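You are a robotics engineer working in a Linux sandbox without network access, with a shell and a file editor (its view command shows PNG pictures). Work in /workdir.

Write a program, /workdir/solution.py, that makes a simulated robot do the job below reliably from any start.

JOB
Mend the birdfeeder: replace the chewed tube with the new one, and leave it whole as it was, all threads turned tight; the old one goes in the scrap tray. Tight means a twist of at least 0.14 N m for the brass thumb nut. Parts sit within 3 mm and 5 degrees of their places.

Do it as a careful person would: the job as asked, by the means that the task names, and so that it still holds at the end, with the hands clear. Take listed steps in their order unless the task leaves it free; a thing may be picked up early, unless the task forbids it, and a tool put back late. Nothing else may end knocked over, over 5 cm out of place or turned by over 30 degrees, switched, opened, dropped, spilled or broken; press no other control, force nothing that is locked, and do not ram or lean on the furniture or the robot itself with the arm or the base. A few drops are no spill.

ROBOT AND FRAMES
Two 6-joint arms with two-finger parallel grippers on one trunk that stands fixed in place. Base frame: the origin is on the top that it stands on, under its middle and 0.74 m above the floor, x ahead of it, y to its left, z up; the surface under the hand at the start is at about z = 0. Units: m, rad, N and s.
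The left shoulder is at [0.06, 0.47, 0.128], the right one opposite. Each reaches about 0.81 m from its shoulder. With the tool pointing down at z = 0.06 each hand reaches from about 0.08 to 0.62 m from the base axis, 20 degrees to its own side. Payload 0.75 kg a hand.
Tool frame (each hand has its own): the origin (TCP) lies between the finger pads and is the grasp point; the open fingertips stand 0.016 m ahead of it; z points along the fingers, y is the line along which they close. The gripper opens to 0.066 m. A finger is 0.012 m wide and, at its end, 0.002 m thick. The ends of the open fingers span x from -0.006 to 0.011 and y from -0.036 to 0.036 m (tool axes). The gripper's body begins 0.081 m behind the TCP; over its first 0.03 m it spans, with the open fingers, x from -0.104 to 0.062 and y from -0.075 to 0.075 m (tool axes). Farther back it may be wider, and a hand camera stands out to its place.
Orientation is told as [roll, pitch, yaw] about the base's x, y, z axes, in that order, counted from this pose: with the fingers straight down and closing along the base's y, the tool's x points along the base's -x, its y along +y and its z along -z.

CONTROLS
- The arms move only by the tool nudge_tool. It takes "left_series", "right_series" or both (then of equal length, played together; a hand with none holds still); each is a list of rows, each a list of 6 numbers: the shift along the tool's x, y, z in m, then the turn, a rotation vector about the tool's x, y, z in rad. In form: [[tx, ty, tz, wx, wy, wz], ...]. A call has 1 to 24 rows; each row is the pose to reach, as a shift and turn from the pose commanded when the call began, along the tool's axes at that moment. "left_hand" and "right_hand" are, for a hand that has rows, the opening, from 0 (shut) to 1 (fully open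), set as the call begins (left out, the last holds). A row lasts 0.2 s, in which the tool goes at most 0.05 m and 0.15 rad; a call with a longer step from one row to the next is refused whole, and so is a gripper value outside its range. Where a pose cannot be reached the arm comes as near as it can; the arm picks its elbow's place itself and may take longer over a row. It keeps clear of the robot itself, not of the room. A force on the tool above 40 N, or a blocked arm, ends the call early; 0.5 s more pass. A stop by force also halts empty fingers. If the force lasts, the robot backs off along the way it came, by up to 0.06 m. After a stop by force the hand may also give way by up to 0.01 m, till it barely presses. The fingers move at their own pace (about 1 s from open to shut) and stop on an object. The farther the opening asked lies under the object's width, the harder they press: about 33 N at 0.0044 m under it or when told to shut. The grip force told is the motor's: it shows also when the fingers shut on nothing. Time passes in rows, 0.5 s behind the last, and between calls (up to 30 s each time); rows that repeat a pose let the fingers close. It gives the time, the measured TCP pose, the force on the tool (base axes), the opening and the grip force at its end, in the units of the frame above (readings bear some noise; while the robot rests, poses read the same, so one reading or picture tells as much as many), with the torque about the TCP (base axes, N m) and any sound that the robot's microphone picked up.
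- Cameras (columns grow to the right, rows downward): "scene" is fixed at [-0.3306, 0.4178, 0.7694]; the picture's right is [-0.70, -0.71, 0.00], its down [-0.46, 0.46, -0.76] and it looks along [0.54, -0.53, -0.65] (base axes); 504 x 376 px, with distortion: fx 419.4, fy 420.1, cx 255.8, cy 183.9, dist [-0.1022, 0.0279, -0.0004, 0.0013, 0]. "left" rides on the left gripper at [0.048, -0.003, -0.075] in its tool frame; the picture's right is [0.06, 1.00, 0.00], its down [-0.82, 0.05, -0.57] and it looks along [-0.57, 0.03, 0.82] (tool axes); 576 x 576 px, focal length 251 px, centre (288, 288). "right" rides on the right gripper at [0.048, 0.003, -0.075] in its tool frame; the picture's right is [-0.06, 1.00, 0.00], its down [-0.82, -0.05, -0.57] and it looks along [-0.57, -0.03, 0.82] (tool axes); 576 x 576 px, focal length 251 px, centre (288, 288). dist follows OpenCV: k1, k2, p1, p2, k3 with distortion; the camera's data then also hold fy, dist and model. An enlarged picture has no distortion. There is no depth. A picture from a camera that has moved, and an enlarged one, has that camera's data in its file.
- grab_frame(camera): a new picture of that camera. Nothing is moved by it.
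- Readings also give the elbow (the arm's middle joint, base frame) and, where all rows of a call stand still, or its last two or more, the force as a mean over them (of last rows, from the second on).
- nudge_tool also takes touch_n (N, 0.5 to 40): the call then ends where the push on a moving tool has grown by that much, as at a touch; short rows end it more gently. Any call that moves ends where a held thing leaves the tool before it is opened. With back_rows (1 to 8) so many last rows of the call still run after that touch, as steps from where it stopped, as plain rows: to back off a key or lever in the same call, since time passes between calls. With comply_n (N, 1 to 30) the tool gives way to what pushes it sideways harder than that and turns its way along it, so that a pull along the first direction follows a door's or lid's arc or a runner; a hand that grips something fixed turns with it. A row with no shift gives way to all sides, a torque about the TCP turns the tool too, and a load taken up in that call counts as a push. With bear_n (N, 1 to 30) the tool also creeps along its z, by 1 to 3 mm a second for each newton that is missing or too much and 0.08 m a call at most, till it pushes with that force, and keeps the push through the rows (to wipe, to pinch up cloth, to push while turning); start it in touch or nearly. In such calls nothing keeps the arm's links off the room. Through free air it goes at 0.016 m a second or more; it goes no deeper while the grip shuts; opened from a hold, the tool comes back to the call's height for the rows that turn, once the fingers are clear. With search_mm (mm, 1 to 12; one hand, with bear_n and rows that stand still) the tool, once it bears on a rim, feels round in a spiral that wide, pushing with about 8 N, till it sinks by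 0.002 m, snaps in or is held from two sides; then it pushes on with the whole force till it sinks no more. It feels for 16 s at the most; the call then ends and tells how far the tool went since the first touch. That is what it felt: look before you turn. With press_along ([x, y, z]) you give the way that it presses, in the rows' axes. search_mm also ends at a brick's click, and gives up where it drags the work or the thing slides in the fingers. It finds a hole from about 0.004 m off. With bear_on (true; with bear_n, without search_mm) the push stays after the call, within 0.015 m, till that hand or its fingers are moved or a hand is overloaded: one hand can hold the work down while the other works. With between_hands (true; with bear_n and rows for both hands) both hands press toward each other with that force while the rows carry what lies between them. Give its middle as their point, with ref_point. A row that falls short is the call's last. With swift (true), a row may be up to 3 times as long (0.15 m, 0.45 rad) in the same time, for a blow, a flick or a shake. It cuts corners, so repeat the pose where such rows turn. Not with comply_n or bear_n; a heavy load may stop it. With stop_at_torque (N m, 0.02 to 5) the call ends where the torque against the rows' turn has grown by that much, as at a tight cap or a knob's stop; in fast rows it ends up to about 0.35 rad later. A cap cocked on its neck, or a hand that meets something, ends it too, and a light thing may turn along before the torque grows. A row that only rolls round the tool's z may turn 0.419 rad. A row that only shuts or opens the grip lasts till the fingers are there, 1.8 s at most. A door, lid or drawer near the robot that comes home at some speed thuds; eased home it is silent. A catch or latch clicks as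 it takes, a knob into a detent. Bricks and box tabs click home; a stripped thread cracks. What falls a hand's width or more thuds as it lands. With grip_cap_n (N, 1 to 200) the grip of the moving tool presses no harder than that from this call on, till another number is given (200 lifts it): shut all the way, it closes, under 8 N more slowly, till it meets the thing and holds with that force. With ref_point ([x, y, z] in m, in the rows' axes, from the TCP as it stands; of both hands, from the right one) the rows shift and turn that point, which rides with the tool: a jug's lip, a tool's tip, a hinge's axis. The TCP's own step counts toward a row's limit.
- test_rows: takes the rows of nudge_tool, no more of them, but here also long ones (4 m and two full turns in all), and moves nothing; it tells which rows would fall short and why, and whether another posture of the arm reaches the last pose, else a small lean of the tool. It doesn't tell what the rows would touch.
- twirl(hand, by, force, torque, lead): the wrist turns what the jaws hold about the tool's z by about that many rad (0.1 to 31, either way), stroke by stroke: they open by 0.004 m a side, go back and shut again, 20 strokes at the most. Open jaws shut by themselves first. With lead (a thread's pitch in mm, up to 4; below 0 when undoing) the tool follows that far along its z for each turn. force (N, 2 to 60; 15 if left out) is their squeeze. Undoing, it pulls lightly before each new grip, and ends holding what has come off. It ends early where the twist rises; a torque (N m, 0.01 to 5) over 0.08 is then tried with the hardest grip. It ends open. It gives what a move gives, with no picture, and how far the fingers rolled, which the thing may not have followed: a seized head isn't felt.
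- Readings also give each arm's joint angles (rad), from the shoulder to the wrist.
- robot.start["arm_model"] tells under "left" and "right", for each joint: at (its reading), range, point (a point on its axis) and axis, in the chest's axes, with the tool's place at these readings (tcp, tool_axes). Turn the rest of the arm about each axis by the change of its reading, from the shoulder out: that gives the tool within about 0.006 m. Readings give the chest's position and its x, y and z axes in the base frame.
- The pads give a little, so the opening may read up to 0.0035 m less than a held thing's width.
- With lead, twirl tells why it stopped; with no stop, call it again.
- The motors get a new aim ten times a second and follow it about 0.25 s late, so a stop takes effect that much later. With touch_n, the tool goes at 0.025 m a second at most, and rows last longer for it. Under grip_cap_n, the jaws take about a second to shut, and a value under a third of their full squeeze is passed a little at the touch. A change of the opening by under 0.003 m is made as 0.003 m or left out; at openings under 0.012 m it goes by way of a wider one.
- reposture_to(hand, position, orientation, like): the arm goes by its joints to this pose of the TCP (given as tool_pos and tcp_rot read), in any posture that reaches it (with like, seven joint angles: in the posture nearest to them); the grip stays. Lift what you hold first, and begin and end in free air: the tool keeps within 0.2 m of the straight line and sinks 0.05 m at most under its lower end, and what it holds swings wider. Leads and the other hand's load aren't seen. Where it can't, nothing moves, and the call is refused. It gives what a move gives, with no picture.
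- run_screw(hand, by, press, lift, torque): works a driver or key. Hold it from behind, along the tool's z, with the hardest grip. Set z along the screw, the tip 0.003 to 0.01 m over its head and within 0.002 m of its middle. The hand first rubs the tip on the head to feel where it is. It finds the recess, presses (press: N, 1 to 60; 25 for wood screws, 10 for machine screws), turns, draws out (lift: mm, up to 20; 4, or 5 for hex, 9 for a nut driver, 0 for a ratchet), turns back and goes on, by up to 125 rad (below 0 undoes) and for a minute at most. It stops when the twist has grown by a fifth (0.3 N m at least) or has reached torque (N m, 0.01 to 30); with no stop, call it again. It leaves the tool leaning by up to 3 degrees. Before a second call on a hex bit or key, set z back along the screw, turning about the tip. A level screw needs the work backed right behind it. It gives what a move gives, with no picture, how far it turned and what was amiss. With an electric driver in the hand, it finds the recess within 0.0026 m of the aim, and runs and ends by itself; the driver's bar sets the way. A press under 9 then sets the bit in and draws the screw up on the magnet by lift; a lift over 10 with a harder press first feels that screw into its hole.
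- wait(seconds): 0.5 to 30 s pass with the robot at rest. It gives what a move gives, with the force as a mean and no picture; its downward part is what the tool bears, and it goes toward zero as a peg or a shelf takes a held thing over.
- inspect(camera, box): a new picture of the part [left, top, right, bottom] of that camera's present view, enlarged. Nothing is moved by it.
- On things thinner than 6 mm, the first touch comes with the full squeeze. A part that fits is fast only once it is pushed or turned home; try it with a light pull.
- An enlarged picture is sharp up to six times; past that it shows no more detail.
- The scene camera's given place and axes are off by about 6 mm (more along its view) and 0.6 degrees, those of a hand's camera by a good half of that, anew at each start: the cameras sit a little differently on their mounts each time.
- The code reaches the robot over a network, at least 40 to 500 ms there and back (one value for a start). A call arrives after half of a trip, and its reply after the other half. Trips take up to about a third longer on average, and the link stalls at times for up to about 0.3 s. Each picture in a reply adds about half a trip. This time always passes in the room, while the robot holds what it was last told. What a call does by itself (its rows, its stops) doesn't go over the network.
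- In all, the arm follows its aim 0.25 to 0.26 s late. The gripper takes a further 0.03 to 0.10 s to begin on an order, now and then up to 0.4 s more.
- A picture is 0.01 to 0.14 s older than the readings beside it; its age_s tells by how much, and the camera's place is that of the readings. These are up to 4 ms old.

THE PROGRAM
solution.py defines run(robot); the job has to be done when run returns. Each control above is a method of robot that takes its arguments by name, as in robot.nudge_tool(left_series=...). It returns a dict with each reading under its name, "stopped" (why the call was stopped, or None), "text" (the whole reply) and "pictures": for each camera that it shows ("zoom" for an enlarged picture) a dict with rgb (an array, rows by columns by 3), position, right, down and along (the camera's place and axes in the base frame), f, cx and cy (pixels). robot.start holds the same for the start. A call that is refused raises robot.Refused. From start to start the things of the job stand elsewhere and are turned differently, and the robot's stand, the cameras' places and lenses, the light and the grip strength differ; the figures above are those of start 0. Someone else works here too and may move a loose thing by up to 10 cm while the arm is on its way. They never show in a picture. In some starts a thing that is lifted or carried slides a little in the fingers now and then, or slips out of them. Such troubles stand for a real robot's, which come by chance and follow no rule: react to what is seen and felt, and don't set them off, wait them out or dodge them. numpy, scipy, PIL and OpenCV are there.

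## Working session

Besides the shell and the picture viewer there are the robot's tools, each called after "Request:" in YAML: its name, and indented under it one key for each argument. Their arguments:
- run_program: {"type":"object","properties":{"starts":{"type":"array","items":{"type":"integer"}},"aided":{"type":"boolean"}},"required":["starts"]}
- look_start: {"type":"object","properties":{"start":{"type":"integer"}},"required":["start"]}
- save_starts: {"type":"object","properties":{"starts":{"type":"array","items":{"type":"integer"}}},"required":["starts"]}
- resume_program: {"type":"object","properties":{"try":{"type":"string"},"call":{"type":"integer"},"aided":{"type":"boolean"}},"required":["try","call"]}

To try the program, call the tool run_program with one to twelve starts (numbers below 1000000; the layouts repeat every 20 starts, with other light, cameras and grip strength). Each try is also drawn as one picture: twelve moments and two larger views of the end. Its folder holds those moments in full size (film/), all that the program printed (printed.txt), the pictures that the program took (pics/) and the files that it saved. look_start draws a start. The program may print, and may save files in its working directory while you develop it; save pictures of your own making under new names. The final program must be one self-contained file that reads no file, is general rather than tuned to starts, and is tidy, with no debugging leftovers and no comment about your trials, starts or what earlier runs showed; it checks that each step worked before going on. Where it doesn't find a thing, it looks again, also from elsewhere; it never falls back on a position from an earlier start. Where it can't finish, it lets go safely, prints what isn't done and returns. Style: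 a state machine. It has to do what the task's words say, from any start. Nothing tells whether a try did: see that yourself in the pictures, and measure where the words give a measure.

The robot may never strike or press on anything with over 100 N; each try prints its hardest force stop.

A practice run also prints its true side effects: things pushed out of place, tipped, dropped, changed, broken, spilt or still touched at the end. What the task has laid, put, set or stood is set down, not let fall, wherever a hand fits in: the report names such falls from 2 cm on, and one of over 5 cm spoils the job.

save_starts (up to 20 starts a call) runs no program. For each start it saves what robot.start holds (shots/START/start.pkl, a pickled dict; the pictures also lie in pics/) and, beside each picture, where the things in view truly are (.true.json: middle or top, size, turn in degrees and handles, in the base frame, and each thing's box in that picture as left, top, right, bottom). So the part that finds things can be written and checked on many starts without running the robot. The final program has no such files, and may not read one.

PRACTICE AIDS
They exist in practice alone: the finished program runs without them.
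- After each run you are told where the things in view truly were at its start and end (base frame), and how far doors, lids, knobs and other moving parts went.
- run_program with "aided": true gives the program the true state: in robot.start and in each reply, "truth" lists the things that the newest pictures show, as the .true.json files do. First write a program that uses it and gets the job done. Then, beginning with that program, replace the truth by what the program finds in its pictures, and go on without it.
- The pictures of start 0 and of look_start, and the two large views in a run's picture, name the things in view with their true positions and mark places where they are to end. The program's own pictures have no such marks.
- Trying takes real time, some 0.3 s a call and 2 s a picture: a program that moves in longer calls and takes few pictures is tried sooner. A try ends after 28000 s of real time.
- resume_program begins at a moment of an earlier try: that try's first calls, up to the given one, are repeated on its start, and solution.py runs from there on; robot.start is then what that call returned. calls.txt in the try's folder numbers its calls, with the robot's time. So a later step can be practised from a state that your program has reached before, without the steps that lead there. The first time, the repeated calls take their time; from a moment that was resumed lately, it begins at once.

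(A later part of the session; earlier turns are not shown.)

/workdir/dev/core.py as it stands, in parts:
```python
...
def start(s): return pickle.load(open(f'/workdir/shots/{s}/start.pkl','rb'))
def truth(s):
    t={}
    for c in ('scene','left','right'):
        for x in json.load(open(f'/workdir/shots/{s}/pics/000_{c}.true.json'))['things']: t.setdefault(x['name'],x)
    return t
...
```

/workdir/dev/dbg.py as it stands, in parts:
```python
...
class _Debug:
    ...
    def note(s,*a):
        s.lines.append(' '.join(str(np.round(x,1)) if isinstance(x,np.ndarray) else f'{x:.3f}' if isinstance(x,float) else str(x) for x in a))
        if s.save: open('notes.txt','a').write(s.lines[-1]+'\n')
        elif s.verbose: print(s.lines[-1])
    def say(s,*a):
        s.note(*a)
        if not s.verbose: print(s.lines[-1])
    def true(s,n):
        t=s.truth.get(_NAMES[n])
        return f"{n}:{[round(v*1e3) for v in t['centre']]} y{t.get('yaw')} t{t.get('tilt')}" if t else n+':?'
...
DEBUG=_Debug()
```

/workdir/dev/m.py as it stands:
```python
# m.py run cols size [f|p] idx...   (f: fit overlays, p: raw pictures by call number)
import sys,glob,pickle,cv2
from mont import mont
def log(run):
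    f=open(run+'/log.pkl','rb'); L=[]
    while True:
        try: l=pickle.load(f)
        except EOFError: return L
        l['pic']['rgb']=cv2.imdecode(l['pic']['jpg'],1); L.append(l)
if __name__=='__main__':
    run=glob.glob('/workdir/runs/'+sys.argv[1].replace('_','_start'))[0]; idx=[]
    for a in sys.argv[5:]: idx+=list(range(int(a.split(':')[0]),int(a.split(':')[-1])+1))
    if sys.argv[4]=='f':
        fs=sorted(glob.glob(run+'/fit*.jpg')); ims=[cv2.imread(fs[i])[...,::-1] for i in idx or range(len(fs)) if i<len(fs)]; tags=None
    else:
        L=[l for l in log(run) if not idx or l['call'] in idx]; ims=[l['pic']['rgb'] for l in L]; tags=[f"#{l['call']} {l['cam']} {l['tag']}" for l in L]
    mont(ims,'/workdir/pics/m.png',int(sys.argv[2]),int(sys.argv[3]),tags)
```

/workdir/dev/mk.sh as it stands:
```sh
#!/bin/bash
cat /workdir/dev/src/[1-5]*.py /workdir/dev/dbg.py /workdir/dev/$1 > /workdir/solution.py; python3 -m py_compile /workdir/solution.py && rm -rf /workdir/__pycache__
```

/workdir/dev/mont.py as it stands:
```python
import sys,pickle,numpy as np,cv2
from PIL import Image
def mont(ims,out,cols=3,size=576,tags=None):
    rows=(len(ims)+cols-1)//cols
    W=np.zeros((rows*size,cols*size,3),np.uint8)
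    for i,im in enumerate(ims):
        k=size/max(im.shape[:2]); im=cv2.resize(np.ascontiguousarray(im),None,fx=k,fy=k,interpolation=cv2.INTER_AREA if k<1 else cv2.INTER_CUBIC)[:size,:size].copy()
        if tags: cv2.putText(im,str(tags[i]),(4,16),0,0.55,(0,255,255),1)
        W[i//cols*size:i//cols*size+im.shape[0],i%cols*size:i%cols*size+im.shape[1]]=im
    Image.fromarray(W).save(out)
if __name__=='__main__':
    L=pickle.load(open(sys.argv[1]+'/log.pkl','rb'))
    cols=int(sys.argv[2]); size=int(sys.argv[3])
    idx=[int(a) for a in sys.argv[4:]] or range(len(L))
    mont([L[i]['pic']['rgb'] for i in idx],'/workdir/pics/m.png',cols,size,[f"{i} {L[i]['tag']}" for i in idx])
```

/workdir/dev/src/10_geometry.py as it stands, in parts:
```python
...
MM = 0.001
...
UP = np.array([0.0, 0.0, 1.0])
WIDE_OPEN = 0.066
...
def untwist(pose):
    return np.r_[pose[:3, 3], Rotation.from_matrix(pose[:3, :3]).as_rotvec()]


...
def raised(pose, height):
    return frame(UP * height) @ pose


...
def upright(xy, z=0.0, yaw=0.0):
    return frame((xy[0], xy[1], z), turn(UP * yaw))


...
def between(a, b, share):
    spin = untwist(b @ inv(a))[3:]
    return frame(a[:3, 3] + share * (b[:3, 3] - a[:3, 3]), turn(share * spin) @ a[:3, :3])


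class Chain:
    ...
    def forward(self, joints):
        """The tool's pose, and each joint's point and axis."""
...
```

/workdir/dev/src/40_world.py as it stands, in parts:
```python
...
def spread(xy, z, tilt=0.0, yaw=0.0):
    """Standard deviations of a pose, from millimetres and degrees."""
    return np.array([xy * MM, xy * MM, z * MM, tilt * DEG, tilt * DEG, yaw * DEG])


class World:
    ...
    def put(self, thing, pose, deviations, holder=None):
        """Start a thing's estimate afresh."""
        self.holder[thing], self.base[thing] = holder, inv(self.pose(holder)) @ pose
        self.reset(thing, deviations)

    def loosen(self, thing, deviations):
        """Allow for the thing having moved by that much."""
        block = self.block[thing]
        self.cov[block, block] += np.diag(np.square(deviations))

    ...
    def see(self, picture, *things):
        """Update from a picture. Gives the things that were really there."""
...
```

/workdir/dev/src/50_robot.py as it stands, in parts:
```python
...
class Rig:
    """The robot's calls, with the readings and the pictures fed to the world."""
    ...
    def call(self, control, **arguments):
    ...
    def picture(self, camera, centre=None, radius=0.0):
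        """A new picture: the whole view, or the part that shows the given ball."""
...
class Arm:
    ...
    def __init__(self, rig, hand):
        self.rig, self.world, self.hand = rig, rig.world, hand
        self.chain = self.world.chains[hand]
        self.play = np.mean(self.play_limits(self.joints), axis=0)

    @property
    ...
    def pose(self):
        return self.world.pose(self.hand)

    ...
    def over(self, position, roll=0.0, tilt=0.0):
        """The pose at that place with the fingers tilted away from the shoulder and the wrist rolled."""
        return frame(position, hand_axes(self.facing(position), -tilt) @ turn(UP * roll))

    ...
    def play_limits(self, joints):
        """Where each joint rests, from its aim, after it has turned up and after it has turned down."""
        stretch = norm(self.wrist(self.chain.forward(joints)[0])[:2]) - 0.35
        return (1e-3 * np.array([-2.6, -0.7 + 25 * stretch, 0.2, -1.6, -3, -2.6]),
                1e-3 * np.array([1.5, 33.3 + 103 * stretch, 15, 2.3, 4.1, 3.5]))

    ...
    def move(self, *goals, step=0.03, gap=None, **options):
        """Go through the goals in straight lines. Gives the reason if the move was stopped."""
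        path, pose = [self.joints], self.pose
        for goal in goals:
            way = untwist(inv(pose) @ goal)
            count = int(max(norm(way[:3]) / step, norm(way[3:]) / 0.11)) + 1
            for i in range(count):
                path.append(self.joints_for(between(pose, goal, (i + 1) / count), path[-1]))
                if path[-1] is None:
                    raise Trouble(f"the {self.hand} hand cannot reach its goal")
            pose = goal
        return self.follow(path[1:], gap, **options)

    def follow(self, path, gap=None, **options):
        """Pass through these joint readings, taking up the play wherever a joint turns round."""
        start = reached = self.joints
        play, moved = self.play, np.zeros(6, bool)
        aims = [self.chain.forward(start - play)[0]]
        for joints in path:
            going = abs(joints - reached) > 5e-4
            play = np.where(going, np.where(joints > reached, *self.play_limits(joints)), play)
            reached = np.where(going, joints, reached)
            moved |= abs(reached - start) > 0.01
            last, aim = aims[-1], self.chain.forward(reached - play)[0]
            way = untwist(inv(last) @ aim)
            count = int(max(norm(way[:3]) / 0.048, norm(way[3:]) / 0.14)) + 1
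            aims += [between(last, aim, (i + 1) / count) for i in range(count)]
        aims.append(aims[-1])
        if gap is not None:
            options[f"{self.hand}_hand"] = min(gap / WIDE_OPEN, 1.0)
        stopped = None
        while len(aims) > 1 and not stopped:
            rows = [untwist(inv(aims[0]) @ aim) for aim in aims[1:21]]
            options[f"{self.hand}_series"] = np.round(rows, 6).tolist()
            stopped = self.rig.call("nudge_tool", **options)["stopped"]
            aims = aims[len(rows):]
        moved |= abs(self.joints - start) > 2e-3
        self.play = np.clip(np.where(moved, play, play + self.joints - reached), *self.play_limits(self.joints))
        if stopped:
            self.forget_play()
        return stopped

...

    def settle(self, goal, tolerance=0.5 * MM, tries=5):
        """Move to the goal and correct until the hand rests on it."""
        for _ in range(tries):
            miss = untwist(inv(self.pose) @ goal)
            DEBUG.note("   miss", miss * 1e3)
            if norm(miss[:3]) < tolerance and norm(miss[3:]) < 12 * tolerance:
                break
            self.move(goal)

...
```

```bash
cd /workdir/dev; cat > t7.py <<'E'
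import pickle,numpy as np
np.set_printoptions(precision=1,suppress=True,linewidth=220)
for s in (0,2):
    O=pickle.load(open(f'../runs/007_start{s}/out.pkl','rb'))
    L=[o for o in O if o[0]=='loop']
    for j in (0,1,2,4) if s==0 else (1,2):
        print(j,'cmd',np.array([o[1][j] for o in L])*1e3); print(j,'q  ',np.array([o[2][j] for o in L])*1e3)
    for tag in dict.fromkeys(o[0] for o in O if isinstance(o[0],tuple)):
        D=np.array([o[1] for o in O if o[0]==tag])[2:]; E=np.array([o[2]-o[1] for o in O if o[0]==tag])[2:]*1e3
        print(tag,'up',np.array([E[D[:,j]>0,j].mean() for j in range(6)]),'down',np.array([E[D[:,j]<0,j].mean() for j in range(6)]),'sd',np.array([np.ptp(E[D[:,j]<0,j]) for j in range(6)]))
E
python3 t7.py
```

```text
0 cmd [  8.8   7.5   6.3   5.    3.8   2.5   1.3   0.   -1.3  -2.5  -3.8  -5.   -6.3  -7.5  -8.8 -10.1  -8.8  -7.5  -6.3  -5.   -3.8  -2.5  -1.3   0.    1.3   2.5   3.8   5.    6.3   7.5   8.8  10.1]
0 q   [  9.8   9.9   6.5   4.3   4.2   3.9   0.6  -0.2  -0.5  -1.8  -3.   -5.3  -5.   -8.2  -8.  -11.  -11.1 -11.2 -10.3 -10.7  -8.3  -7.2  -5.8  -2.6  -2.5  -1.3   1.1   1.4   5.1   5.7   6.6   6.1]
1 cmd [ 24.9  21.4  17.8  14.2  10.7   7.1   3.6   0.   -3.6  -7.1 -10.7 -14.2 -17.8 -21.4 -24.9 -28.5 -24.9 -21.4 -17.8 -14.2 -10.7  -7.1  -3.6   0.    3.6   7.1  10.7  14.2  17.8  21.4  24.9  28.5]
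1 q   [27.2 29.3 29.7 29.6 30.3 29.8 28.8 28.2 29.3 28.8 27.  23.3 20.5 18.2 14.7 11.7 11.4 10.4 10.6 10.8  9.4  9.3  9.2  9.4 10.1 13.9 13.2 14.6 23.8 24.8 27.  30.9]
2 cmd [-13.5 -11.6  -9.6  -7.7  -5.8  -3.9  -1.9  -0.    1.9   3.9   5.8   7.7   9.6  11.6  13.5  15.4  13.5  11.6   9.6   7.7   5.8   3.9   1.9  -0.   -1.9  -3.9  -5.8  -7.7  -9.6 -11.6 -13.5 -15.4]
2 q   [ 1.9 -3.6 -5.1 -4.9 -6.1 -4.6  0.2  1.3  5.7  6.2  9.  10.4 13.7 13.3 15.6 17.8 17.7 18.7 18.4 17.9 19.1 18.7 18.  14.8 12.8  4.4  5.   3.6  1.  -1.1 -1.2 -2.8]
4 cmd [ 10.1   8.7   7.2   5.8   4.3   2.9   1.4   0.   -1.4  -2.9  -4.3  -5.8  -7.2  -8.7 -10.1 -11.5 -10.1  -8.7  -7.2  -5.8  -4.3  -2.9  -1.4   0.    1.4   2.9   4.3   5.8   7.2   8.7  10.1  11.5]
4 q   [  5.9   9.2  10.3  10.3   7.8   6.8   1.1   0.5  -4.   -4.   -5.1  -5.7  -8.2  -6.5  -7.3  -8.6  -8.1 -10.1 -11.1  -5.7  -9.6  -9.   -8.3  -5.2  -3.9   2.7   0.8   0.7   7.2   8.3   7.2   8.8]
(0.003, 1, 1) up [-3.1 -1.6  0.3 -1.  -8.2 -5.7] down [ 1.7 40.  17.7  2.4  2.8  2.3] sd [0.4 8.2 1.2 2.  4.2 1.7]
(0.003, 3, 1) up [-2.8 -0.3 -1.4 -2.4 -5.7 -2.8] down [ 1.6 42.1 15.9  2.5  4.4  6.7] sd [0.2 2.2 5.  2.  5.6 1.3]
(0.003, 8, 1) up [-4.2  0.5  2.4  0.  -5.2 -5.8] down [ 0.5 40.4 15.6  2.3  0.3  0.7] sd [1.8 0.2 3.7 2.  1.2 1. ]
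(0.003, 3, 8) up [-3.4  1.9  2.9 -2.4 -6.  -2.9] down [-0.6 39.3 15.9  4.4  2.   3.9] sd [0.9 1.9 0.5 2.  2.5 1. ]
(0.02, 1, 1) up [-4.7  3.   6.9 -3.6 -9.9 -5.6] down [-0.7 39.3 20.2  3.2 -2.7  2.5] sd [0.  1.3 4.6 3.  0.2 2.2]
(0.02, 3, 1) up [-2.5 -1.2  6.2 -5.6 -8.  -4.2] down [ 1.5 38.6 20.5  1.3 -0.2  6.4] sd [ 3.1  0.9  1.6  2.9 10.   4.4]
(0.02, 8, 1) up [ -4.9  -1.7   3.4  -2.7 -11.4  -7.8] down [ 0.6 39.7 22.8  1.2  2.9  3.9] sd [1.8 0.5 7.4 3.  0.9 0. ]
(0.02, 3, 8) up [ -2.1  -0.    7.4  -2.7 -10.1  -6.1] down [-0.3 37.7 20.9  5.7 -0.   1.2] sd [3.4 3.5 4.4 1.9 0.8 4.5]
1 cmd [ 24.9  21.4  17.8  14.2  10.7   7.1   3.6   0.   -3.6  -7.1 -10.7 -14.2 -17.8 -21.4 -24.9 -28.5 -24.9 -21.4 -17.8 -14.2 -10.7  -7.1  -3.6   0.    3.6   7.1  10.7  14.2  17.8  21.4  24.9  28.5]
1 q   [28.4 29.2 29.6 30.  31.  30.7 31.  29.2 29.7 28.5 28.6 26.4 25.5 14.4 13.8 14.7 14.3 14.  13.  12.6 12.6 12.  12.7 12.2 11.9 12.4 13.  14.8 20.3 21.6 22.9 29.2]
2 cmd [-13.5 -11.6  -9.6  -7.7  -5.8  -3.9  -1.9  -0.    1.9   3.9   5.8   7.7   9.6  11.6  13.5  15.4  13.5  11.6   9.6   7.7   5.8   3.9   1.9  -0.   -1.9  -3.9  -5.8  -7.7  -9.6 -11.6 -13.5 -15.4]
2 q   [-0.8 -2.3 -3.6 -3.4 -4.7 -4.3 -4.7 -1.5 -0.9  3.2  4.8  6.2  6.8 18.1 18.5 16.3 16.2 16.3 17.7 18.3 17.7 17.9 15.5 15.6 12.7 10.9  9.7  7.4  3.8  1.8  0.7  0.4]
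(0.003, 1, 1) up [-0.8  2.5 -2.2 -2.4  0.1 -3.9] down [ 4.1 40.3 12.3  0.4  4.5  3.8] sd [0.1 1.  3.1 0.  3.4 0.1]
(0.003, 3, 1) up [-4.1 -0.4  3.9  0.9 -5.8 -8.4] down [ 0.7 37.3 19.1  2.4 -1.1  0.2] sd [0.6 1.1 1.  2.  4.8 0.5]
(0.003, 8, 1) up [-2.6 -0.4  2.8 -3.4 -7.  -4.2] down [ 0.6 38.5 21.3 -0.6 -0.2  3.3] sd [0.5 2.6 2.  2.  0.8 1.3]
(0.003, 3, 8) up [-4.3 -1.1  4.3 -0.  -7.1 -8.1] down [ 0.6 37.1 20.1  0.9 -0.3  1.2] sd [0.9 0.1 0.3 1.1 0.3 2.8]
(0.02, 1, 1) up [-3.3 -1.3  5.3 -4.6 -6.6 -6.2] down [ 0.2 38.4 22.3  0.7 -0.6  0.4] sd [3.1 1.6 0.6 1.9 0.3 3.2]
(0.02, 3, 1) up [-3.5 -1.4  1.3 -1.1 -9.5 -6.6] down [ 0.  39.9 24.2  2.7  4.4  1.1] sd [0.3 1.2 2.7 0.  2.9 2.2]
(0.02, 8, 1) up [-3.8 -1.1  4.3 -2.6 -8.6 -4.8] down [ 0.7 37.4 23.   0.7  0.3  1.9] sd [0.6 1.9 1.  1.9 7.1 2.8]
(0.02, 3, 8) up [-3.3 -0.3  8.3 -1.6 -7.3 -6.4] down [ 2.2 36.1 20.  -1.2 -4.4  4.6] sd [1.1 4.9 0.3 2.  6.7 1.1]
```

```bash
cd /workdir/dev; python3 - <<'E'
s=open('src/50_robot.py').read()
a=s.index("    def settle(")
s=s[:a]+'''    def settle(self, goal, tolerance=0.8 * MM, tries=5):
        """Come down on the goal, again and again until the hand rests on it. Short moves would only stick."""
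        for _ in range(tries):
            self.move(raised(goal, 0.015), goal, step=0.02 if norm(goal[:3, 3] - self.pose[:3, 3]) > 0.03 else 0.006)
            miss = self.pose[:3, 3] - goal[:3, 3]
            DEBUG.note("   miss", untwist(inv(self.pose) @ goal) * 1e3)
            if norm(miss * (1, 1, 0.5)) < tolerance:
                break

    def rows(self, rows, gap=None, **options):
        """Play rows as they are."""
        if gap is not None:
            options[f"{self.hand}_hand"] = min(gap / WIDE_OPEN, 1.0)
        options[f"{self.hand}_series"] = np.round(rows, 6).tolist()
        return self.rig.call("nudge_tool", **options)["stopped"]

    def roll(self, angle, step=0.4, **options):
        """Turn about the fingers' direction; a positive angle screws down."""
        count = int(abs(angle) / step) + 1
        return self.rows([[0, 0, 0, 0, 0, angle * (i + 1) / count] for i in range(count)], **options)

    def grip(self, gap, force=200):
        """Set the fingers, wait for them and give the opening they came to."""
        self.rows(np.zeros((2, 6)), gap, grip_cap_n=force)
        return self.gap
'''
s=s.replace('''        if gap is not None:
            options[f"{self.hand}_hand"] = min(gap / WIDE_OPEN, 1.0)
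        stopped = None''','''        stopped = None''').replace('''            options[f"{self.hand}_series"] = np.round(rows, 6).tolist()
            stopped = self.rig.call("nudge_tool", **options)["stopped"]
''','''            stopped = self.rows(rows, gap, **options)
''')
s=s.replace("[-2.6, -0.7 + 25 * stretch, 0.2, -1.6, -3, -2.6]","[-3, -0.7 + 25 * stretch, 1.5, -1.8, -4.5, -3.5]").replace("[1.5, 33.3 + 103 * stretch, 15, 2.3, 4.1, 3.5]","[1.1, 32 + 103 * stretch, 17, 2, 3, 3.2]")
open('src/50_robot.py','w').write(s)
E
cat > e4.py <<'E'


def run(robot):
    DEBUG.save=True
    rig=Rig(robot); w=rig.world
    for t in robot.start['truth']: DEBUG.truth[t['name']]=t
    F=np.array(DEBUG.truth['feeder roof']['centre'])*[1,1,0]
    w.put('dish',upright(F),spread(5,0.2))
    w.put('old',upright(F,.006),spread(1,.2),'dish')
    w.put('roof',upright(F,.119),spread(.5,.3,.1),'dish')
    w.put('nut',upright(F,.165),spread(.3,.3,.1),'dish')
    N,T=rig.arms['left'],rig.arms['right']
    T.move(T.over(np.array([.2,-.25,.25])))
    w.see(rig.picture('right',T.pose[:3,3],.05),'right')
    def tr(tag,n='nut'): DEBUG.say(tag,'#',DEBUG.calls,DEBUG.true(n),DEBUG.true('dish'),N.pose[:3,3]*1e3,'Fz',rig.readings['left_force'][2],'Tz',rig.readings['left_ft_torque'][2],'gap',N.gap*1e3)
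    def look(a,r=.115,z=.1,th=('dish','roof','nut')): return w.see(rig.picture(a.hand,w.pose('dish')[:3,3]+UP*z,r),*th)
    P=lambda n:w.pose(n)[:3,3]
    T.move(T.over(F+[0,-.14,.24])); look(T)
    T.move(T.over(F+[0,-.22,.19],0,.5)); look(T)
    N.move(N.over(F+[0,.14,.28]))
    w.see(rig.picture('left',N.pose[:3,3],.05),'left')
    look(N)
    N.move(N.over(F+[0,.04,.25])); look(N)
    N.move(N.over(P('nut')+UP*.065,-1.5),gap=.04); look(N,.08,.14)
    N.move(N.over(P('nut')+UP*.045,.5)); look(N,.08,.14)
    N.settle(N.over(P('nut')+UP*.021,.5)); look(N,.08,.14); tr('open')
    print(robot.test_rows(left_series=[[0,0,0,0,0,a] for a in (.5,1,1.5,2,2.4,0,-1,-2,-3,-3.4)])['text'])
    for i in range(14):
        N.grip(0)
        if i==0: N.rows([[0,0,.004,0,0,0],[0,0,.008,0,0,0]]); tr('press'); N.roll(-.5,.1); tr('loose'); N.rows([[0,0,-.008,0,0,0]])
        N.roll(-np.pi+.5*(i==0)); tr('turn')
        if i in(3,7,11,13): rig.picture('right',P('nut')+UP*.01,.03)
        if i==13: break
        N.grip(.038); N.roll(np.pi)
    N.move(raised(N.pose,.03)); tr('lift'); rig.picture('right',P('nut')+UP*.02,.04); rig.picture('left',P('nut'),.05)
    N.roll(2.6); rig.picture('left',P('nut'),.05)
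    del w.holder['nut']
    S=np.array([.02,.2,0]); N.move(N.over(S+UP*.22),N.over(S+UP*.04)); N.move(N.over(S+UP*.016),step=.005); tr('down'); N.grip(.05); N.move(N.over(S+UP*.06)); rig.picture('left',S,.05); tr('left')
    N.move(N.over(S+UP*.22),N.over(P('roof')+UP*.1)); w.loosen('dish',spread(3,0)); w.loosen('roof',spread(1,0)); look(N,.08,.14,('roof','dish')); rig.picture('left',P('roof')+UP*.046,.025)
    N.settle(N.over(P('roof')+UP*.051)); N.grip(0); tr('roof','roof')
    for z in (.02,.05):
        N.move(raised(N.pose,z),step=.01); tr('lift','roof'); rig.picture('right',P('roof')+UP*.04,.08)
    rig.picture('left'); T.move(T.over(F+[0,-.19,.1],0,.6)); rig.picture('right',P('roof')+UP*.06,.07)
    S=np.array([.29,.19,0]); N.move(N.over(S+UP*.24),N.over(S+UP*.07)); N.move(N.over(S+UP*.049),step=.005); tr('down','roof'); N.grip(.066); N.move(N.over(S+UP*.24)); tr('left','roof')
    for d in ([0,.1,.22],[0,.03,.22],[0,0,.2],[0,0,.16]):
        N.move(N.over(P('dish')+d)); rig.picture('left',P('dish')+UP*.09,.1)
    N.move(raised(N.pose,.06)); S=np.array(DEBUG.truth['new tube']['centre'])*[1,1,0]
    for d in ([0,.08,.22],[0,0,.2],[0,0,.16]):
        N.move(N.over(S+d)); rig.picture('left',S+UP*.06,.08)
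E
./mk.sh e4.py
```

```text
(no output)
```

Request:
run_program:
  starts: [0,2]
  aided: true

```text
start 0: the program ran to its end; ended at 218 s after 124 calls; force stops 3, the hardest at 58 N; side effects: bf dish was pushed out of place; picture: runs/008_start0/film.png
truly, at the start (base frame, m): new tube middle [0.173, 0.26, 0.06], turned -116.0 degrees; feeder roof middle [0.15, 0.03, 0.142], turned -90.0 degrees; brass thumb nut middle [0.15, 0.03, 0.184], turned -90.0 degrees; chewed tube middle [0.15, 0.03, 0.066], turned -90.0 degrees; scrap top [0.15, -0.24, 0.004], turned -90.0 degrees; bird seed carton middle [0.53, 0.4, 0.095], turned -78.0 degrees; feeder dish middle [0.15, 0.03, 0.086], turned -90.0 degrees; feeder leaflet middle [0.462, -0.042, 0.133], turned -73.0 degrees; scrap tray middle [0.15, -0.24, 0.02], turned -90.0 degrees
truly, at the end (base frame, m): new tube middle [0.173, 0.26, 0.06], turned -116.0 degrees; feeder roof middle [0.025, 0.199, 0.142], turned 104.0 degrees; brass thumb nut middle [0.025, 0.198, 0.186], turned 103.0 degrees; chewed tube middle [0.025, 0.198, 0.066], turned -61.0 degrees; scrap top [0.15, -0.24, 0.004], turned -90.0 degrees; scrap tray middle [0.15, -0.24, 0.02], turned -90.0 degrees; feeder dish middle [0.025, 0.198, 0.086], turned 100.0 degrees; feeder leaflet middle [0.462, -0.042, 0.133], turned -73.0 degrees; bird seed carton middle [0.53, 0.4, 0.095], turned -78.0 degrees
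 -0.030 gap 23.400
turn # 26 nut:[150, 30, 185] y-89.0 t0 dish:[150, 30, 86] y-90.0 t0 [146.2  30.  182.4] Fz 2.400 Tz -0.070 gap 23.400
turn # 30 nut:[150, 30, 186] y92.0 t0 dish:[150, 30, 86] y-90.0 t0 [146.3  30.  182. ] Fz 0.200 Tz 0.010 gap 23.400
turn # 34 nut:[150, 30, 186] y-86.0 t0 dish:[150, 30, 86] y-89.0 t0 [146.5  31.  181.7] Fz 8.100 Tz -0.030 gap 23.000
turn # 39 nut:[150, 30, 186] y-86.0 t0 dish:[150, 30, 86] y-89.0 t0 [146.8  30.4 180.3] Fz 2.200 Tz -0.060 gap 27.000
turn # 43 nut:[150, 30, 186] y-86.0 t0 dish:[150, 30, 86] y-89.0 t0 [146.5  30.7 180.2] Fz 0.500 Tz 0.000 gap 27.000
turn # 47 nut:[150, 31, 186] y-86.0 t0 dish:[150, 31, 86] y-89.0 t0 [146.2  30.6 179.4] Fz 0.200 Tz 0.000 gap 27.000
turn # 51 nut:[150, 30, 186] y-86.0 t0 dish:[150, 30, 86] y-89.0 t0 [147.1  31.  179.2] Fz 2.800 Tz -0.030 gap 27.000
turn # 56 nut:[150, 30, 186] y-86.0 t0 dish:[150, 30, 86] y-89.0 t0 [146.6  31.2 178.6] Fz 0.500 Tz 0.030 gap 27.000
turn # 60 nut:[150, 30, 186] y-86.0 t0 dish:[150, 30, 86] y-89.0 t0 [146.5  30.8 178.9] Fz -1.200 Tz 0.010 gap 27.000
turn # 64 nut:[150, 30, 186] y-86.0 t0 dish:[150, 30, 86] y-89.0 t0 [146.1  30.2 178.9] Fz 0.700 Tz -0.010 gap 27.000
turn # 68 nut:[150, 30, 186] y-86.0 t0 dish:[150, 30, 86] y-89.0 t0 [146.1  30.1 178.8] Fz -0.100 Tz -0.040 gap 27.000
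turn # 73 nut:[150, 30, 186] y-86.0 t0 dish:[150, 30, 86] y-89.0 t0 [146.2  30.5 178.4] Fz 1.000 Tz -0.020 gap 27.000
turn # 77 nut:[150, 30, 186] y-86.0 t0 dish:[150, 30, 86] y-89.0 t0 [146.7  30.7 178.3] Fz -0.500 Tz -0.010 gap 27.000
lift # 79 nut:[150, 29, 211] y-86.0 t0 dish:[150, 29, 111] y-89.0 t0 [146.9  29.9 205.8] Fz -12.700 Tz 0.010 gap 27.000
down # 85 nut:[25, 198, 186] y103.0 t0 dish:[25, 198, 86] y100.0 t0 [ 20.5 197.7 165.9] Fz -3.800 Tz 0.010 gap 27.400
left # 88 nut:[25, 198, 186] y103.0 t0 dish:[25, 198, 86] y100.0 t0 [ 19.9 196.8 161.6] Fz 5.300 Tz -0.060 gap 50.400
roof # 97 roof:[25, 199, 142] y104.0 t0 dish:[25, 198, 86] y100.0 t0 [145.8  31.2 167.2] Fz 2.900 Tz 0.000 gap 0.000
lift # 98 roof:[25, 199, 142] y104.0 t0 dish:[25, 198, 86] y100.0 t0 [145.6  30.1 190.2] Fz -3.900 Tz 0.020 gap 0.000
lift # 100 roof:[25, 199, 142] y104.0 t0 dish:[25, 198, 86] y100.0 t0 [145.8  30.7 240.3] Fz -4.800 Tz -0.010 gap 0.000
down # 106 roof:[25, 199, 142] y104.0 t0 dish:[25, 198, 86] y100.0 t0 [291.1 189.3  48. ] Fz 3.300 Tz -0.030 gap 0.000
left # 108 roof:[25, 199, 142] y104.0 t0 dish:[25, 198, 86] y100.0 t0 [289.2 190.6 241.7] Fz -3.500 Tz 0.020 gap 65.900

start 2: the program ran to its end; ended at 172 s after 122 calls; force stops 3, the hardest at 64 N; side effects: bf nut on the floor; bf dish was pushed out of place; picture: runs/008_start2/film.png
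truly, at the start (base frame, m): new tube middle [0.132, 0.183, 0.06], turned -172.0 degrees; feeder roof middle [0.15, 0.03, 0.142], turned -90.0 degrees; brass thumb nut middle [0.15, 0.03, 0.184], turned -90.0 degrees; chewed tube middle [0.15, 0.03, 0.066], turned -90.0 degrees; scrap top [0.15, -0.24, 0.004], turned -90.0 degrees; feeder leaflet middle [0.469, 0.068, 0.133], turned -81.0 degrees; feeder dish middle [0.15, 0.03, 0.086], turned -90.0 degrees; scrap tray middle [0.15, -0.24, 0.02], turned -90.0 degrees; bird seed carton middle [0.53, 0.4, 0.095], turned -78.0 degrees
truly, at the end (base frame, m): new tube middle [0.134, 0.218, 0.06], turned 165.0 degrees; feeder roof middle [0.019, 0.2, 0.142], turned -76.0 degrees; brass thumb nut middle [-0.276, 0.453, -0.727], turned 49.0 degrees; chewed tube middle [0.018, 0.2, 0.066], turned 65.0 degrees; scrap tray middle [0.15, -0.24, 0.02], turned -90.0 degrees; feeder dish middle [0.019, 0.201, 0.086], turned -91.0 degrees; feeder leaflet middle [0.469, 0.068, 0.133], turned -81.0 degrees; bird seed carton middle [0.53, 0.4, 0.095], turned -78.0 degrees
0 Tz -0.040 gap 24.300
turn # 26 nut:[150, 30, 185] y-88.0 t0 dish:[150, 30, 86] y-90.0 t0 [153.8  28.8 181.9] Fz 2.800 Tz -0.010 gap 23.200
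turn # 30 nut:[150, 30, 186] y93.0 t0 dish:[150, 30, 86] y-90.0 t0 [153.5  28.3 181.9] Fz 6.700 Tz -0.050 gap 23.200
turn # 34 nut:[150, 30, 186] y-86.0 t0 dish:[150, 30, 86] y-90.0 t0 [154.2  28.7 181.9] Fz 3.400 Tz -0.010 gap 23.200
turn # 39 nut:[150, 30, 187] y95.0 t0 dish:[150, 30, 86] y-90.0 t0 [153.7  27.7 181.8] Fz 3.100 Tz -0.060 gap 23.200
turn # 43 nut:[150, 30, 187] y-86.0 t0 dish:[150, 30, 86] y-90.0 t0 [153.8  28.3 181.9] Fz 6.700 Tz -0.040 gap 23.200
turn # 47 nut:[150, 30, 188] y94.0 t0 dish:[150, 30, 86] y-90.0 t0 [153.9  28.3 181.9] Fz 2.100 Tz -0.050 gap 23.200
turn # 51 nut:[150, 30, 188] y-86.0 t0 dish:[150, 30, 86] y-90.0 t0 [153.8  28.1 181.9] Fz 0.800 Tz 0.040 gap 23.200
turn # 56 nut:[150, 29, 188] y94.0 t1 dish:[150, 30, 86] y-90.0 t0 [153.6  27.9 181.8] Fz 4.000 Tz -0.030 gap 23.200
turn # 60 nut:[150, 29, 188] y-86.0 t2 dish:[150, 30, 86] y-90.0 t0 [153.8  28.  181.5] Fz 0.300 Tz -0.010 gap 23.200
turn # 64 nut:[150, 29, 188] y94.0 t1 dish:[150, 30, 86] y-90.0 t0 [154.1  28.  181.6] Fz 5.300 Tz 0.010 gap 23.200
turn # 68 nut:[150, 30, 188] y95.0 t0 dish:[150, 30, 86] y-90.0 t0 [154.4  28.1 180.8] Fz 1.400 Tz -0.020 gap 27.000
turn # 73 nut:[150, 30, 188] y95.0 t0 dish:[150, 30, 86] y-90.0 t0 [154.3  28.7 180.2] Fz 0.600 Tz -0.020 gap 27.000
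turn # 77 nut:[150, 30, 188] y95.0 t0 dish:[150, 30, 86] y-90.0 t0 [153.9  28.5 180. ] Fz 0.300 Tz 0.020 gap 27.000
lift # 79 nut:[150, 30, 213] y95.0 t0 dish:[150, 30, 86] y-90.0 t0 [154.4  28.2 209.1] Fz -7.800 Tz -0.010 gap 27.000
down # 85 nut:[-277, 452, -727] y49.0 t90 dish:[19, 200, 86] y-91.0 t0 [ 22.6 199.7 166. ] Fz -4.300 Tz -0.010 gap 27.300
left # 88 nut:[-276, 453, -727] y49.0 t90 dish:[19, 201, 86] y-91.0 t0 [ 21.8 197.5 161.4] Fz 3.500 Tz 0.010 gap 50.500
roof # 95 roof:[19, 200, 142] y-76.0 t0 dish:[19, 201, 86] y-91.0 t0 [154.3  28.9 166.7] Fz 3.700 Tz -0.020 gap 0.000
lift # 96 roof:[19, 200, 142] y-76.0 t0 dish:[19, 201, 86] y-91.0 t0 [154.2  30.1 190.4] Fz -4.900 Tz 0.020 gap 0.000
lift # 98 roof:[19, 200, 142] y-76.0 t0 dish:[19, 201, 86] y-91.0 t0 [154.6  29.7 239.8] Fz -6.500 Tz -0.010 gap 0.000
down # 104 roof:[19, 200, 142] y-76.0 t0 dish:[19, 201, 86] y-91.0 t0 [290.4 189.9  48.9] Fz 2.800 Tz -0.010 gap 0.000
left # 106 roof:[19, 200, 142] y-76.0 t0 dish:[19, 201, 86] y-91.0 t0 [290.  189.8 242.2] Fz -4.500 Tz 0.040 gap 65.600
```

```bash
cd /workdir; head -8 runs/008_start2/printed.txt | cut -c1-400; for s in 0 2; do grep "miss\|^#\|match" runs/008_start$s/notes.txt | sed "s/nudge_tool left //; s/'left_series'/n/; s/'grip_cap_n': 200, //" | awk '/^#15 /{f=1} f' | head -17 | cut -c1-150; done; python3 dev/m.py 008_2 4 380 p 4 6 18 19 20 35 52 69 78 80 81 83
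```

```text
open # 17 nut:[150, 30, 184] y-90.0 t0 dish:[150, 30, 86] y-90.0 t0 [153.7  28.1 185.1] Fz 3.800 Tz -0.010 gap 40.000
every row is in reach
press # 19 nut:[150, 30, 184] y-90.0 t0 dish:[150, 30, 86] y-90.0 t0 [153.8  28.2 184.8] Fz 18.700 Tz 0.030 gap 24.300
loose # 20 nut:[150, 30, 184] y-63.0 t0 dish:[150, 30, 86] y-90.0 t0 [154.   28.  184.6] Fz 18.600 Tz -0.050 gap 24.300
turn # 22 nut:[150, 30, 185] y88.0 t0 dish:[150, 30, 86] y-90.0 t0 [154.1  28.8 184.8] Fz 0.700 Tz -0.040 gap 24.300
turn # 26 nut:[150, 30, 185] y-88.0 t0 dish:[150, 30, 86] y-90.0 t0 [153.8  28.8 181.9] Fz 2.800 Tz -0.010 gap 23.200
turn # 30 nut:[150, 30, 186] y93.0 t0 dish:[150, 30, 86] y-90.0 t0 [153.5  28.3 181.9] Fz 6.700 Tz -0.050 gap 23.200
turn # 34 nut:[150, 30, 186] y-86.0 t0 dish:[150, 30, 86] y-90.0 t0 [154.2  28.7 181.9] Fz 3.400 Tz -0.010 gap 23.200
#15 inspect {'camera': 'left', 'box': [132, 28, 455, 351]}
   match left 7 #15  dish:0.38 roof:0.88 nut:0.68
   match left 8 #15  roof:0.88 nut:0.68
#16 t29.6 {n: 6} p [146.2  30.4 184.8] roll -0.518 F [-0.1, -1.1, 3.9] T [0.17, 0.11, 0.05] gap 40.0 0.100 
   miss [ 0.   0.2 -1.1 -5.7 -2.6 -3.3]
#17 inspect {'camera': 'left', 'box': [100, 10, 486, 397]}
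   match left 9 #17  dish:0.00 roof:0.81 nut:0.68
   match left 10 #17  roof:0.80 nut:0.66
#18 t32.5 {'left_hand': 0.0, n: 2} p [146.8  30.8 184. ] roll -0.517 F [-0.3, 2.3, 5.3] T [-0.03, -0.08, -0.03] gap 24.5 33.800 
#19 t33.8 {n: 2} p [146.8  30.8 183.5] roll -0.522 F [0.0, -1.7, 19.0] T [0.27, 0.08, -0.15] gap 23.4 32.900 
#20 t35.9 {n: 6} p [146.8  30.7 183.4] roll -0.026 F [-0.6, 4.2, 10.1] T [-0.14, -0.11, -0.05] gap 23.4 32.700 
#21 t37.0 {n: 1} p [146.7  30.6 183.4] roll -0.023 F [-1.8, 5.3, 0.3] T [-0.31, -0.05, -0.05] gap 23.4 32.700 
#22 t39.4 {n: 7} p [146.5  30.4 183.8] roll 2.611 F [-0.2, 0.3, 3.4] T [0.05, 0.14, -0.03] gap 23.4 32.600 
#23 t40.8 {'left_hand': 0.576, n: 2} p [146.1  31.5 182.6] roll 2.621 F [-1.2, 6.3, -1.6] T [-0.17, 0.0, -0.04] gap 38.5 0.100 
#24 t43.4 {n: 8} p [146.8  31.  182.2] roll -0.512 F [-1.1, 3.9, -0.2] T [-0.06, -0.04, -0.01] gap 38.5 0.100 
#25 t45.1 {'left_hand': 0.0, n: 2} p [146.9  31.  182. ] roll -0.517 F [-0.5, 1.5, 4.6] T [0.04, -0.08, -0.03] gap 23.4 33.300 
#26 t47.6 {n: 8} p [146.2  30.  182.4] roll 2.607 F [-0.1, 0.4, 2.4] T [-0.1, 0.09, -0.07] gap 23.4 33.600 
#15 inspect {'camera': 'left', 'box': [111, 17, 445, 351]}
   match left 8 #15  dish:0.00 roof:0.85 nut:0.65
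   match left 9 #15  roof:0.85 nut:0.65
#16 t23.8 {n: 6} p [153.7  28.  185.1] roll -0.517 F [0.0, -3.1, 3.8] T [0.23, -0.02, -0.01] gap 40.0 0.000 
   miss [ 0.5  0.2 -0.9 -4.6 -2.3 -1.5]
#17 inspect {'camera': 'left', 'box': [76, 0, 481, 405]}
   match left 10 #17  dish:0.00 roof:0.81 nut:0.57
   match left 11 #17  roof:0.81 nut:0.57
#18 t25.6 {'left_hand': 0.0, n: 2} p [153.9  28.2 184.7] roll -0.519 F [-0.8, -0.1, 6.1] T [0.03, -0.02, 0.01] gap 24.3 32.900 
#19 t26.6 {n: 2} p [153.8  28.2 184.8] roll -0.518 F [-0.2, -2.3, 18.7] T [0.31, 0.09, 0.03] gap 24.3 33.400 
#20 t28.4 {n: 6} p [154.   28.  184.6] roll -0.032 F [0.3, -4.6, 18.6] T [0.31, 0.01, -0.05] gap 24.3 33.400 
#21 t29.2 {n: 1} p [154.   28.  184.6] roll -0.026 F [-1.5, 5.4, -0.1] T [-0.31, -0.13, -0.07] gap 24.3 33.100 
#22 t31.2 {n: 7} p [154.1  28.8 184.8] roll 2.610 F [-1.8, 9.5, 0.7] T [-0.26, -0.04, -0.04] gap 24.3 33.000 
#23 t32.4 {'left_hand': 0.576, n: 2} p [154.   29.  181.7] roll 2.619 F [-1.1, 9.2, -4.0] T [-0.13, -0.04, -0.02] gap 38.3 0.100 
#24 t34.6 {n: 8} p [154.3  28.5 181.3] roll -0.509 F [-0.7, 3.4, -1.1] T [-0.11, -0.02, 0.01] gap 38.3 0.100 
#25 t36.0 {'left_hand': 0.0, n: 2} p [154.   28.6 181.8] roll -0.517 F [-2.5, 6.9, 0.5] T [-0.16, -0.24, -0.02] gap 23.2 33.200 
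#26 t38.2 {n: 8} p [153.8  28.8 181.9] roll 2.603 F [-0.7, 2.9, 2.8] T [-0.18, 0.05, -0.01] gap 23.2 32.900 
```

View /workdir/pics/m.png

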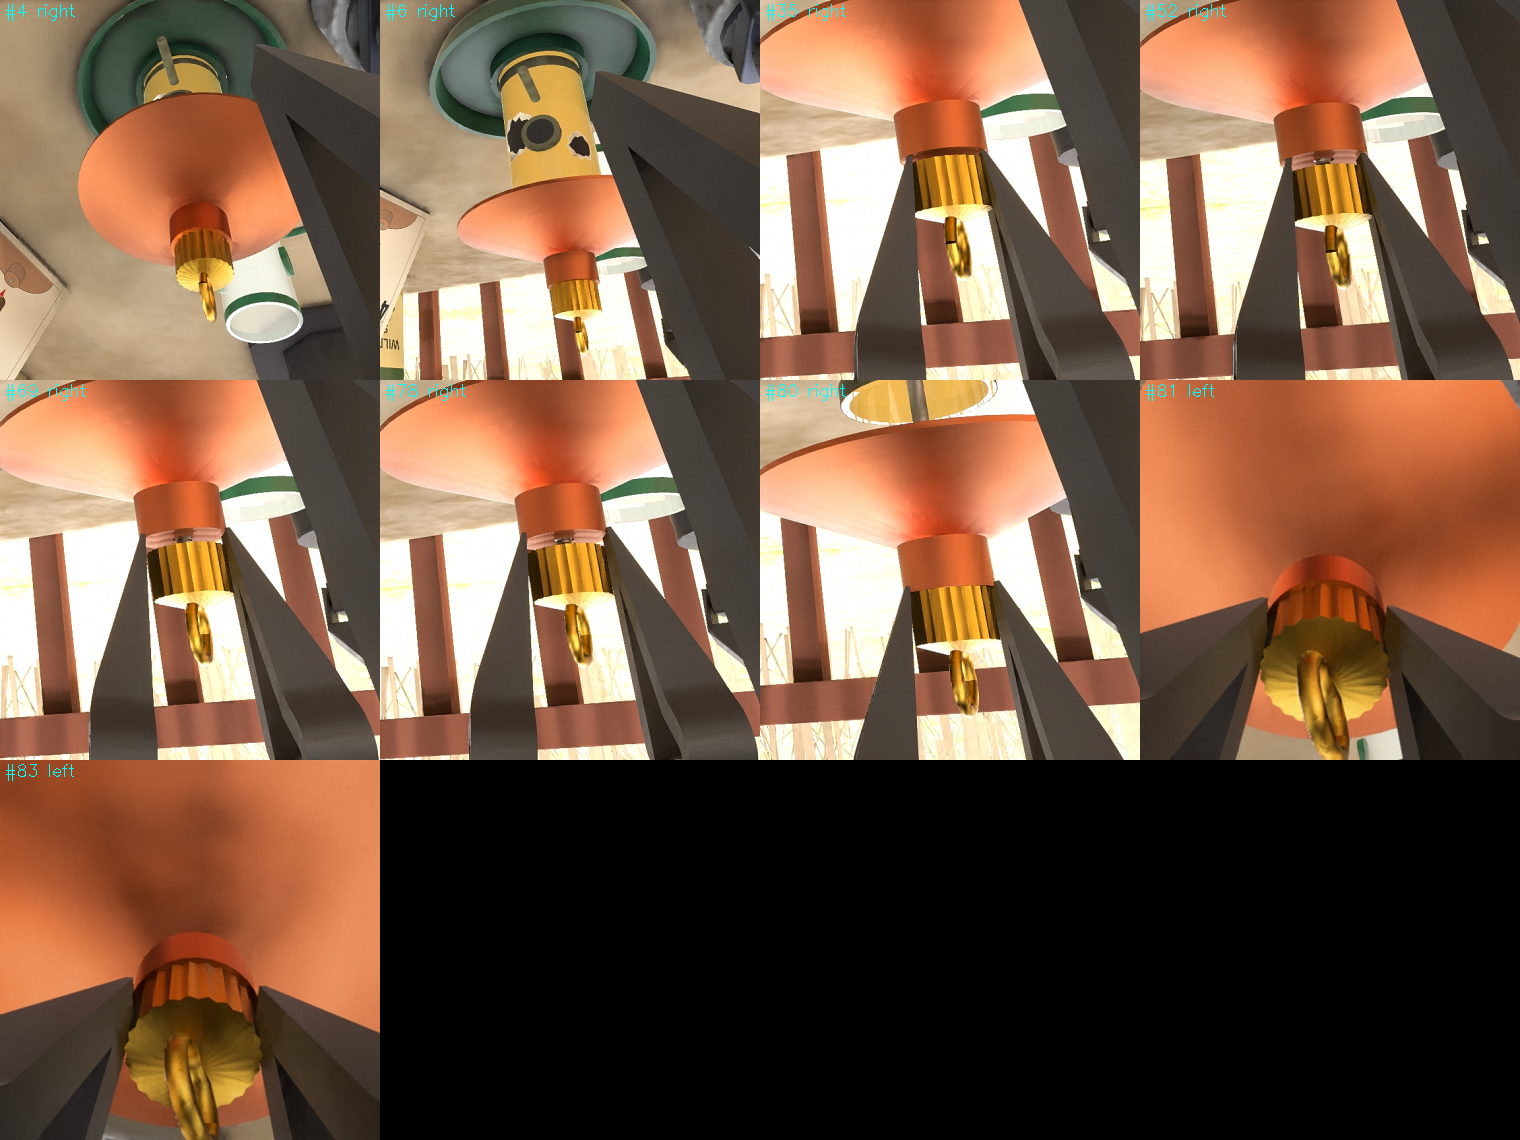

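```bash
cd /workdir/dev; python3 - <<'E'
s=open('src/50_robot.py').read()
a=s.index("    def follow("); b=s.index("    def settle(")
s=s[:a]+'''    def follow(self, path, gap=None, bear=False, **options):
        """Pass through these joint readings, taking up the play wherever a joint starts or turns round.

        The aim ends in the middle of the play, where the arm does not creep, unless it is to bear on.
        """
        reached = self.joints
        play = np.mean(self.play_limits(reached), axis=0) + self.strain
        marks = [reached - play]
        for joints in path:
            going = abs(joints - reached) > 7e-4
            play = np.where(going, np.where(joints > reached, *self.play_limits(joints)), play)
            reached = np.where(going, joints, reached)
            marks.append(reached - play)
        if not bear:
            marks += marks[-1:] * min(len(path), 2) + [reached - np.mean(self.play_limits(reached), axis=0)]
        aims = [self.chain.forward(marks[0])[0]]
        for mark in marks[1:]:
            last, aim = aims[-1], self.chain.forward(mark)[0]
            way = untwist(inv(last) @ aim)
            count = int(max(norm(way[:3]) / 0.048, norm(way[3:]) / 0.145)) + 1
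            aims += [between(last, aim, (i + 1) / count) for i in range(count)]
        stopped = None
        while len(aims) > 1 and not stopped:
            count = len(aims) - 1 if len(aims) <= 25 else min(24, len(aims) - 9)
            stopped = self.rows([untwist(inv(aims[0]) @ aim) for aim in aims[1:count + 1]], gap, **options)
            aims = aims[count:]
        self.strain = np.zeros(6)
        if bear and not stopped:
            self.strain[:5] = (self.joints - marks[-1] - np.mean(self.play_limits(self.joints), axis=0))[:5]
        return stopped

    def ease(self):
        """Stop bearing on."""
        self.follow([])

'''+s[b:]
s=s.replace("        self.play = np.mean(self.play_limits(self.joints), axis=0)\n","        self.strain = np.zeros(6)\n")
s=s.replace("norm(way[3:]) / 0.11","norm(way[3:]) / 0.125")
open('src/50_robot.py','w').write(s)
s=open('e4.py').read()
s=s.replace("UP*.021,.5","UP*.0225,.5").replace("range(14)","range(10)").replace("i==13","i==9").replace("(3,7,11,13)","(9,)")
s=s.replace("N.rows([[0,0,.004,0,0,0],[0,0,.008,0,0,0]])","N.move(raised(N.pose,-.008),step=.004,bear=True)").replace("N.rows([[0,0,-.008,0,0,0]])","N.ease()")
s=s.replace("    print(robot.test_rows","    #")
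s=s.replace("    del w.holder['nut']","    del w.holder['nut']; assert N.gap<.026")
s=s.replace("S=np.array([.02,.2,0])","S=np.array([.02,.13,0])")
open('e4.py','w').write(s)
E
./mk.sh e4.py
```

```text
(no output)
```

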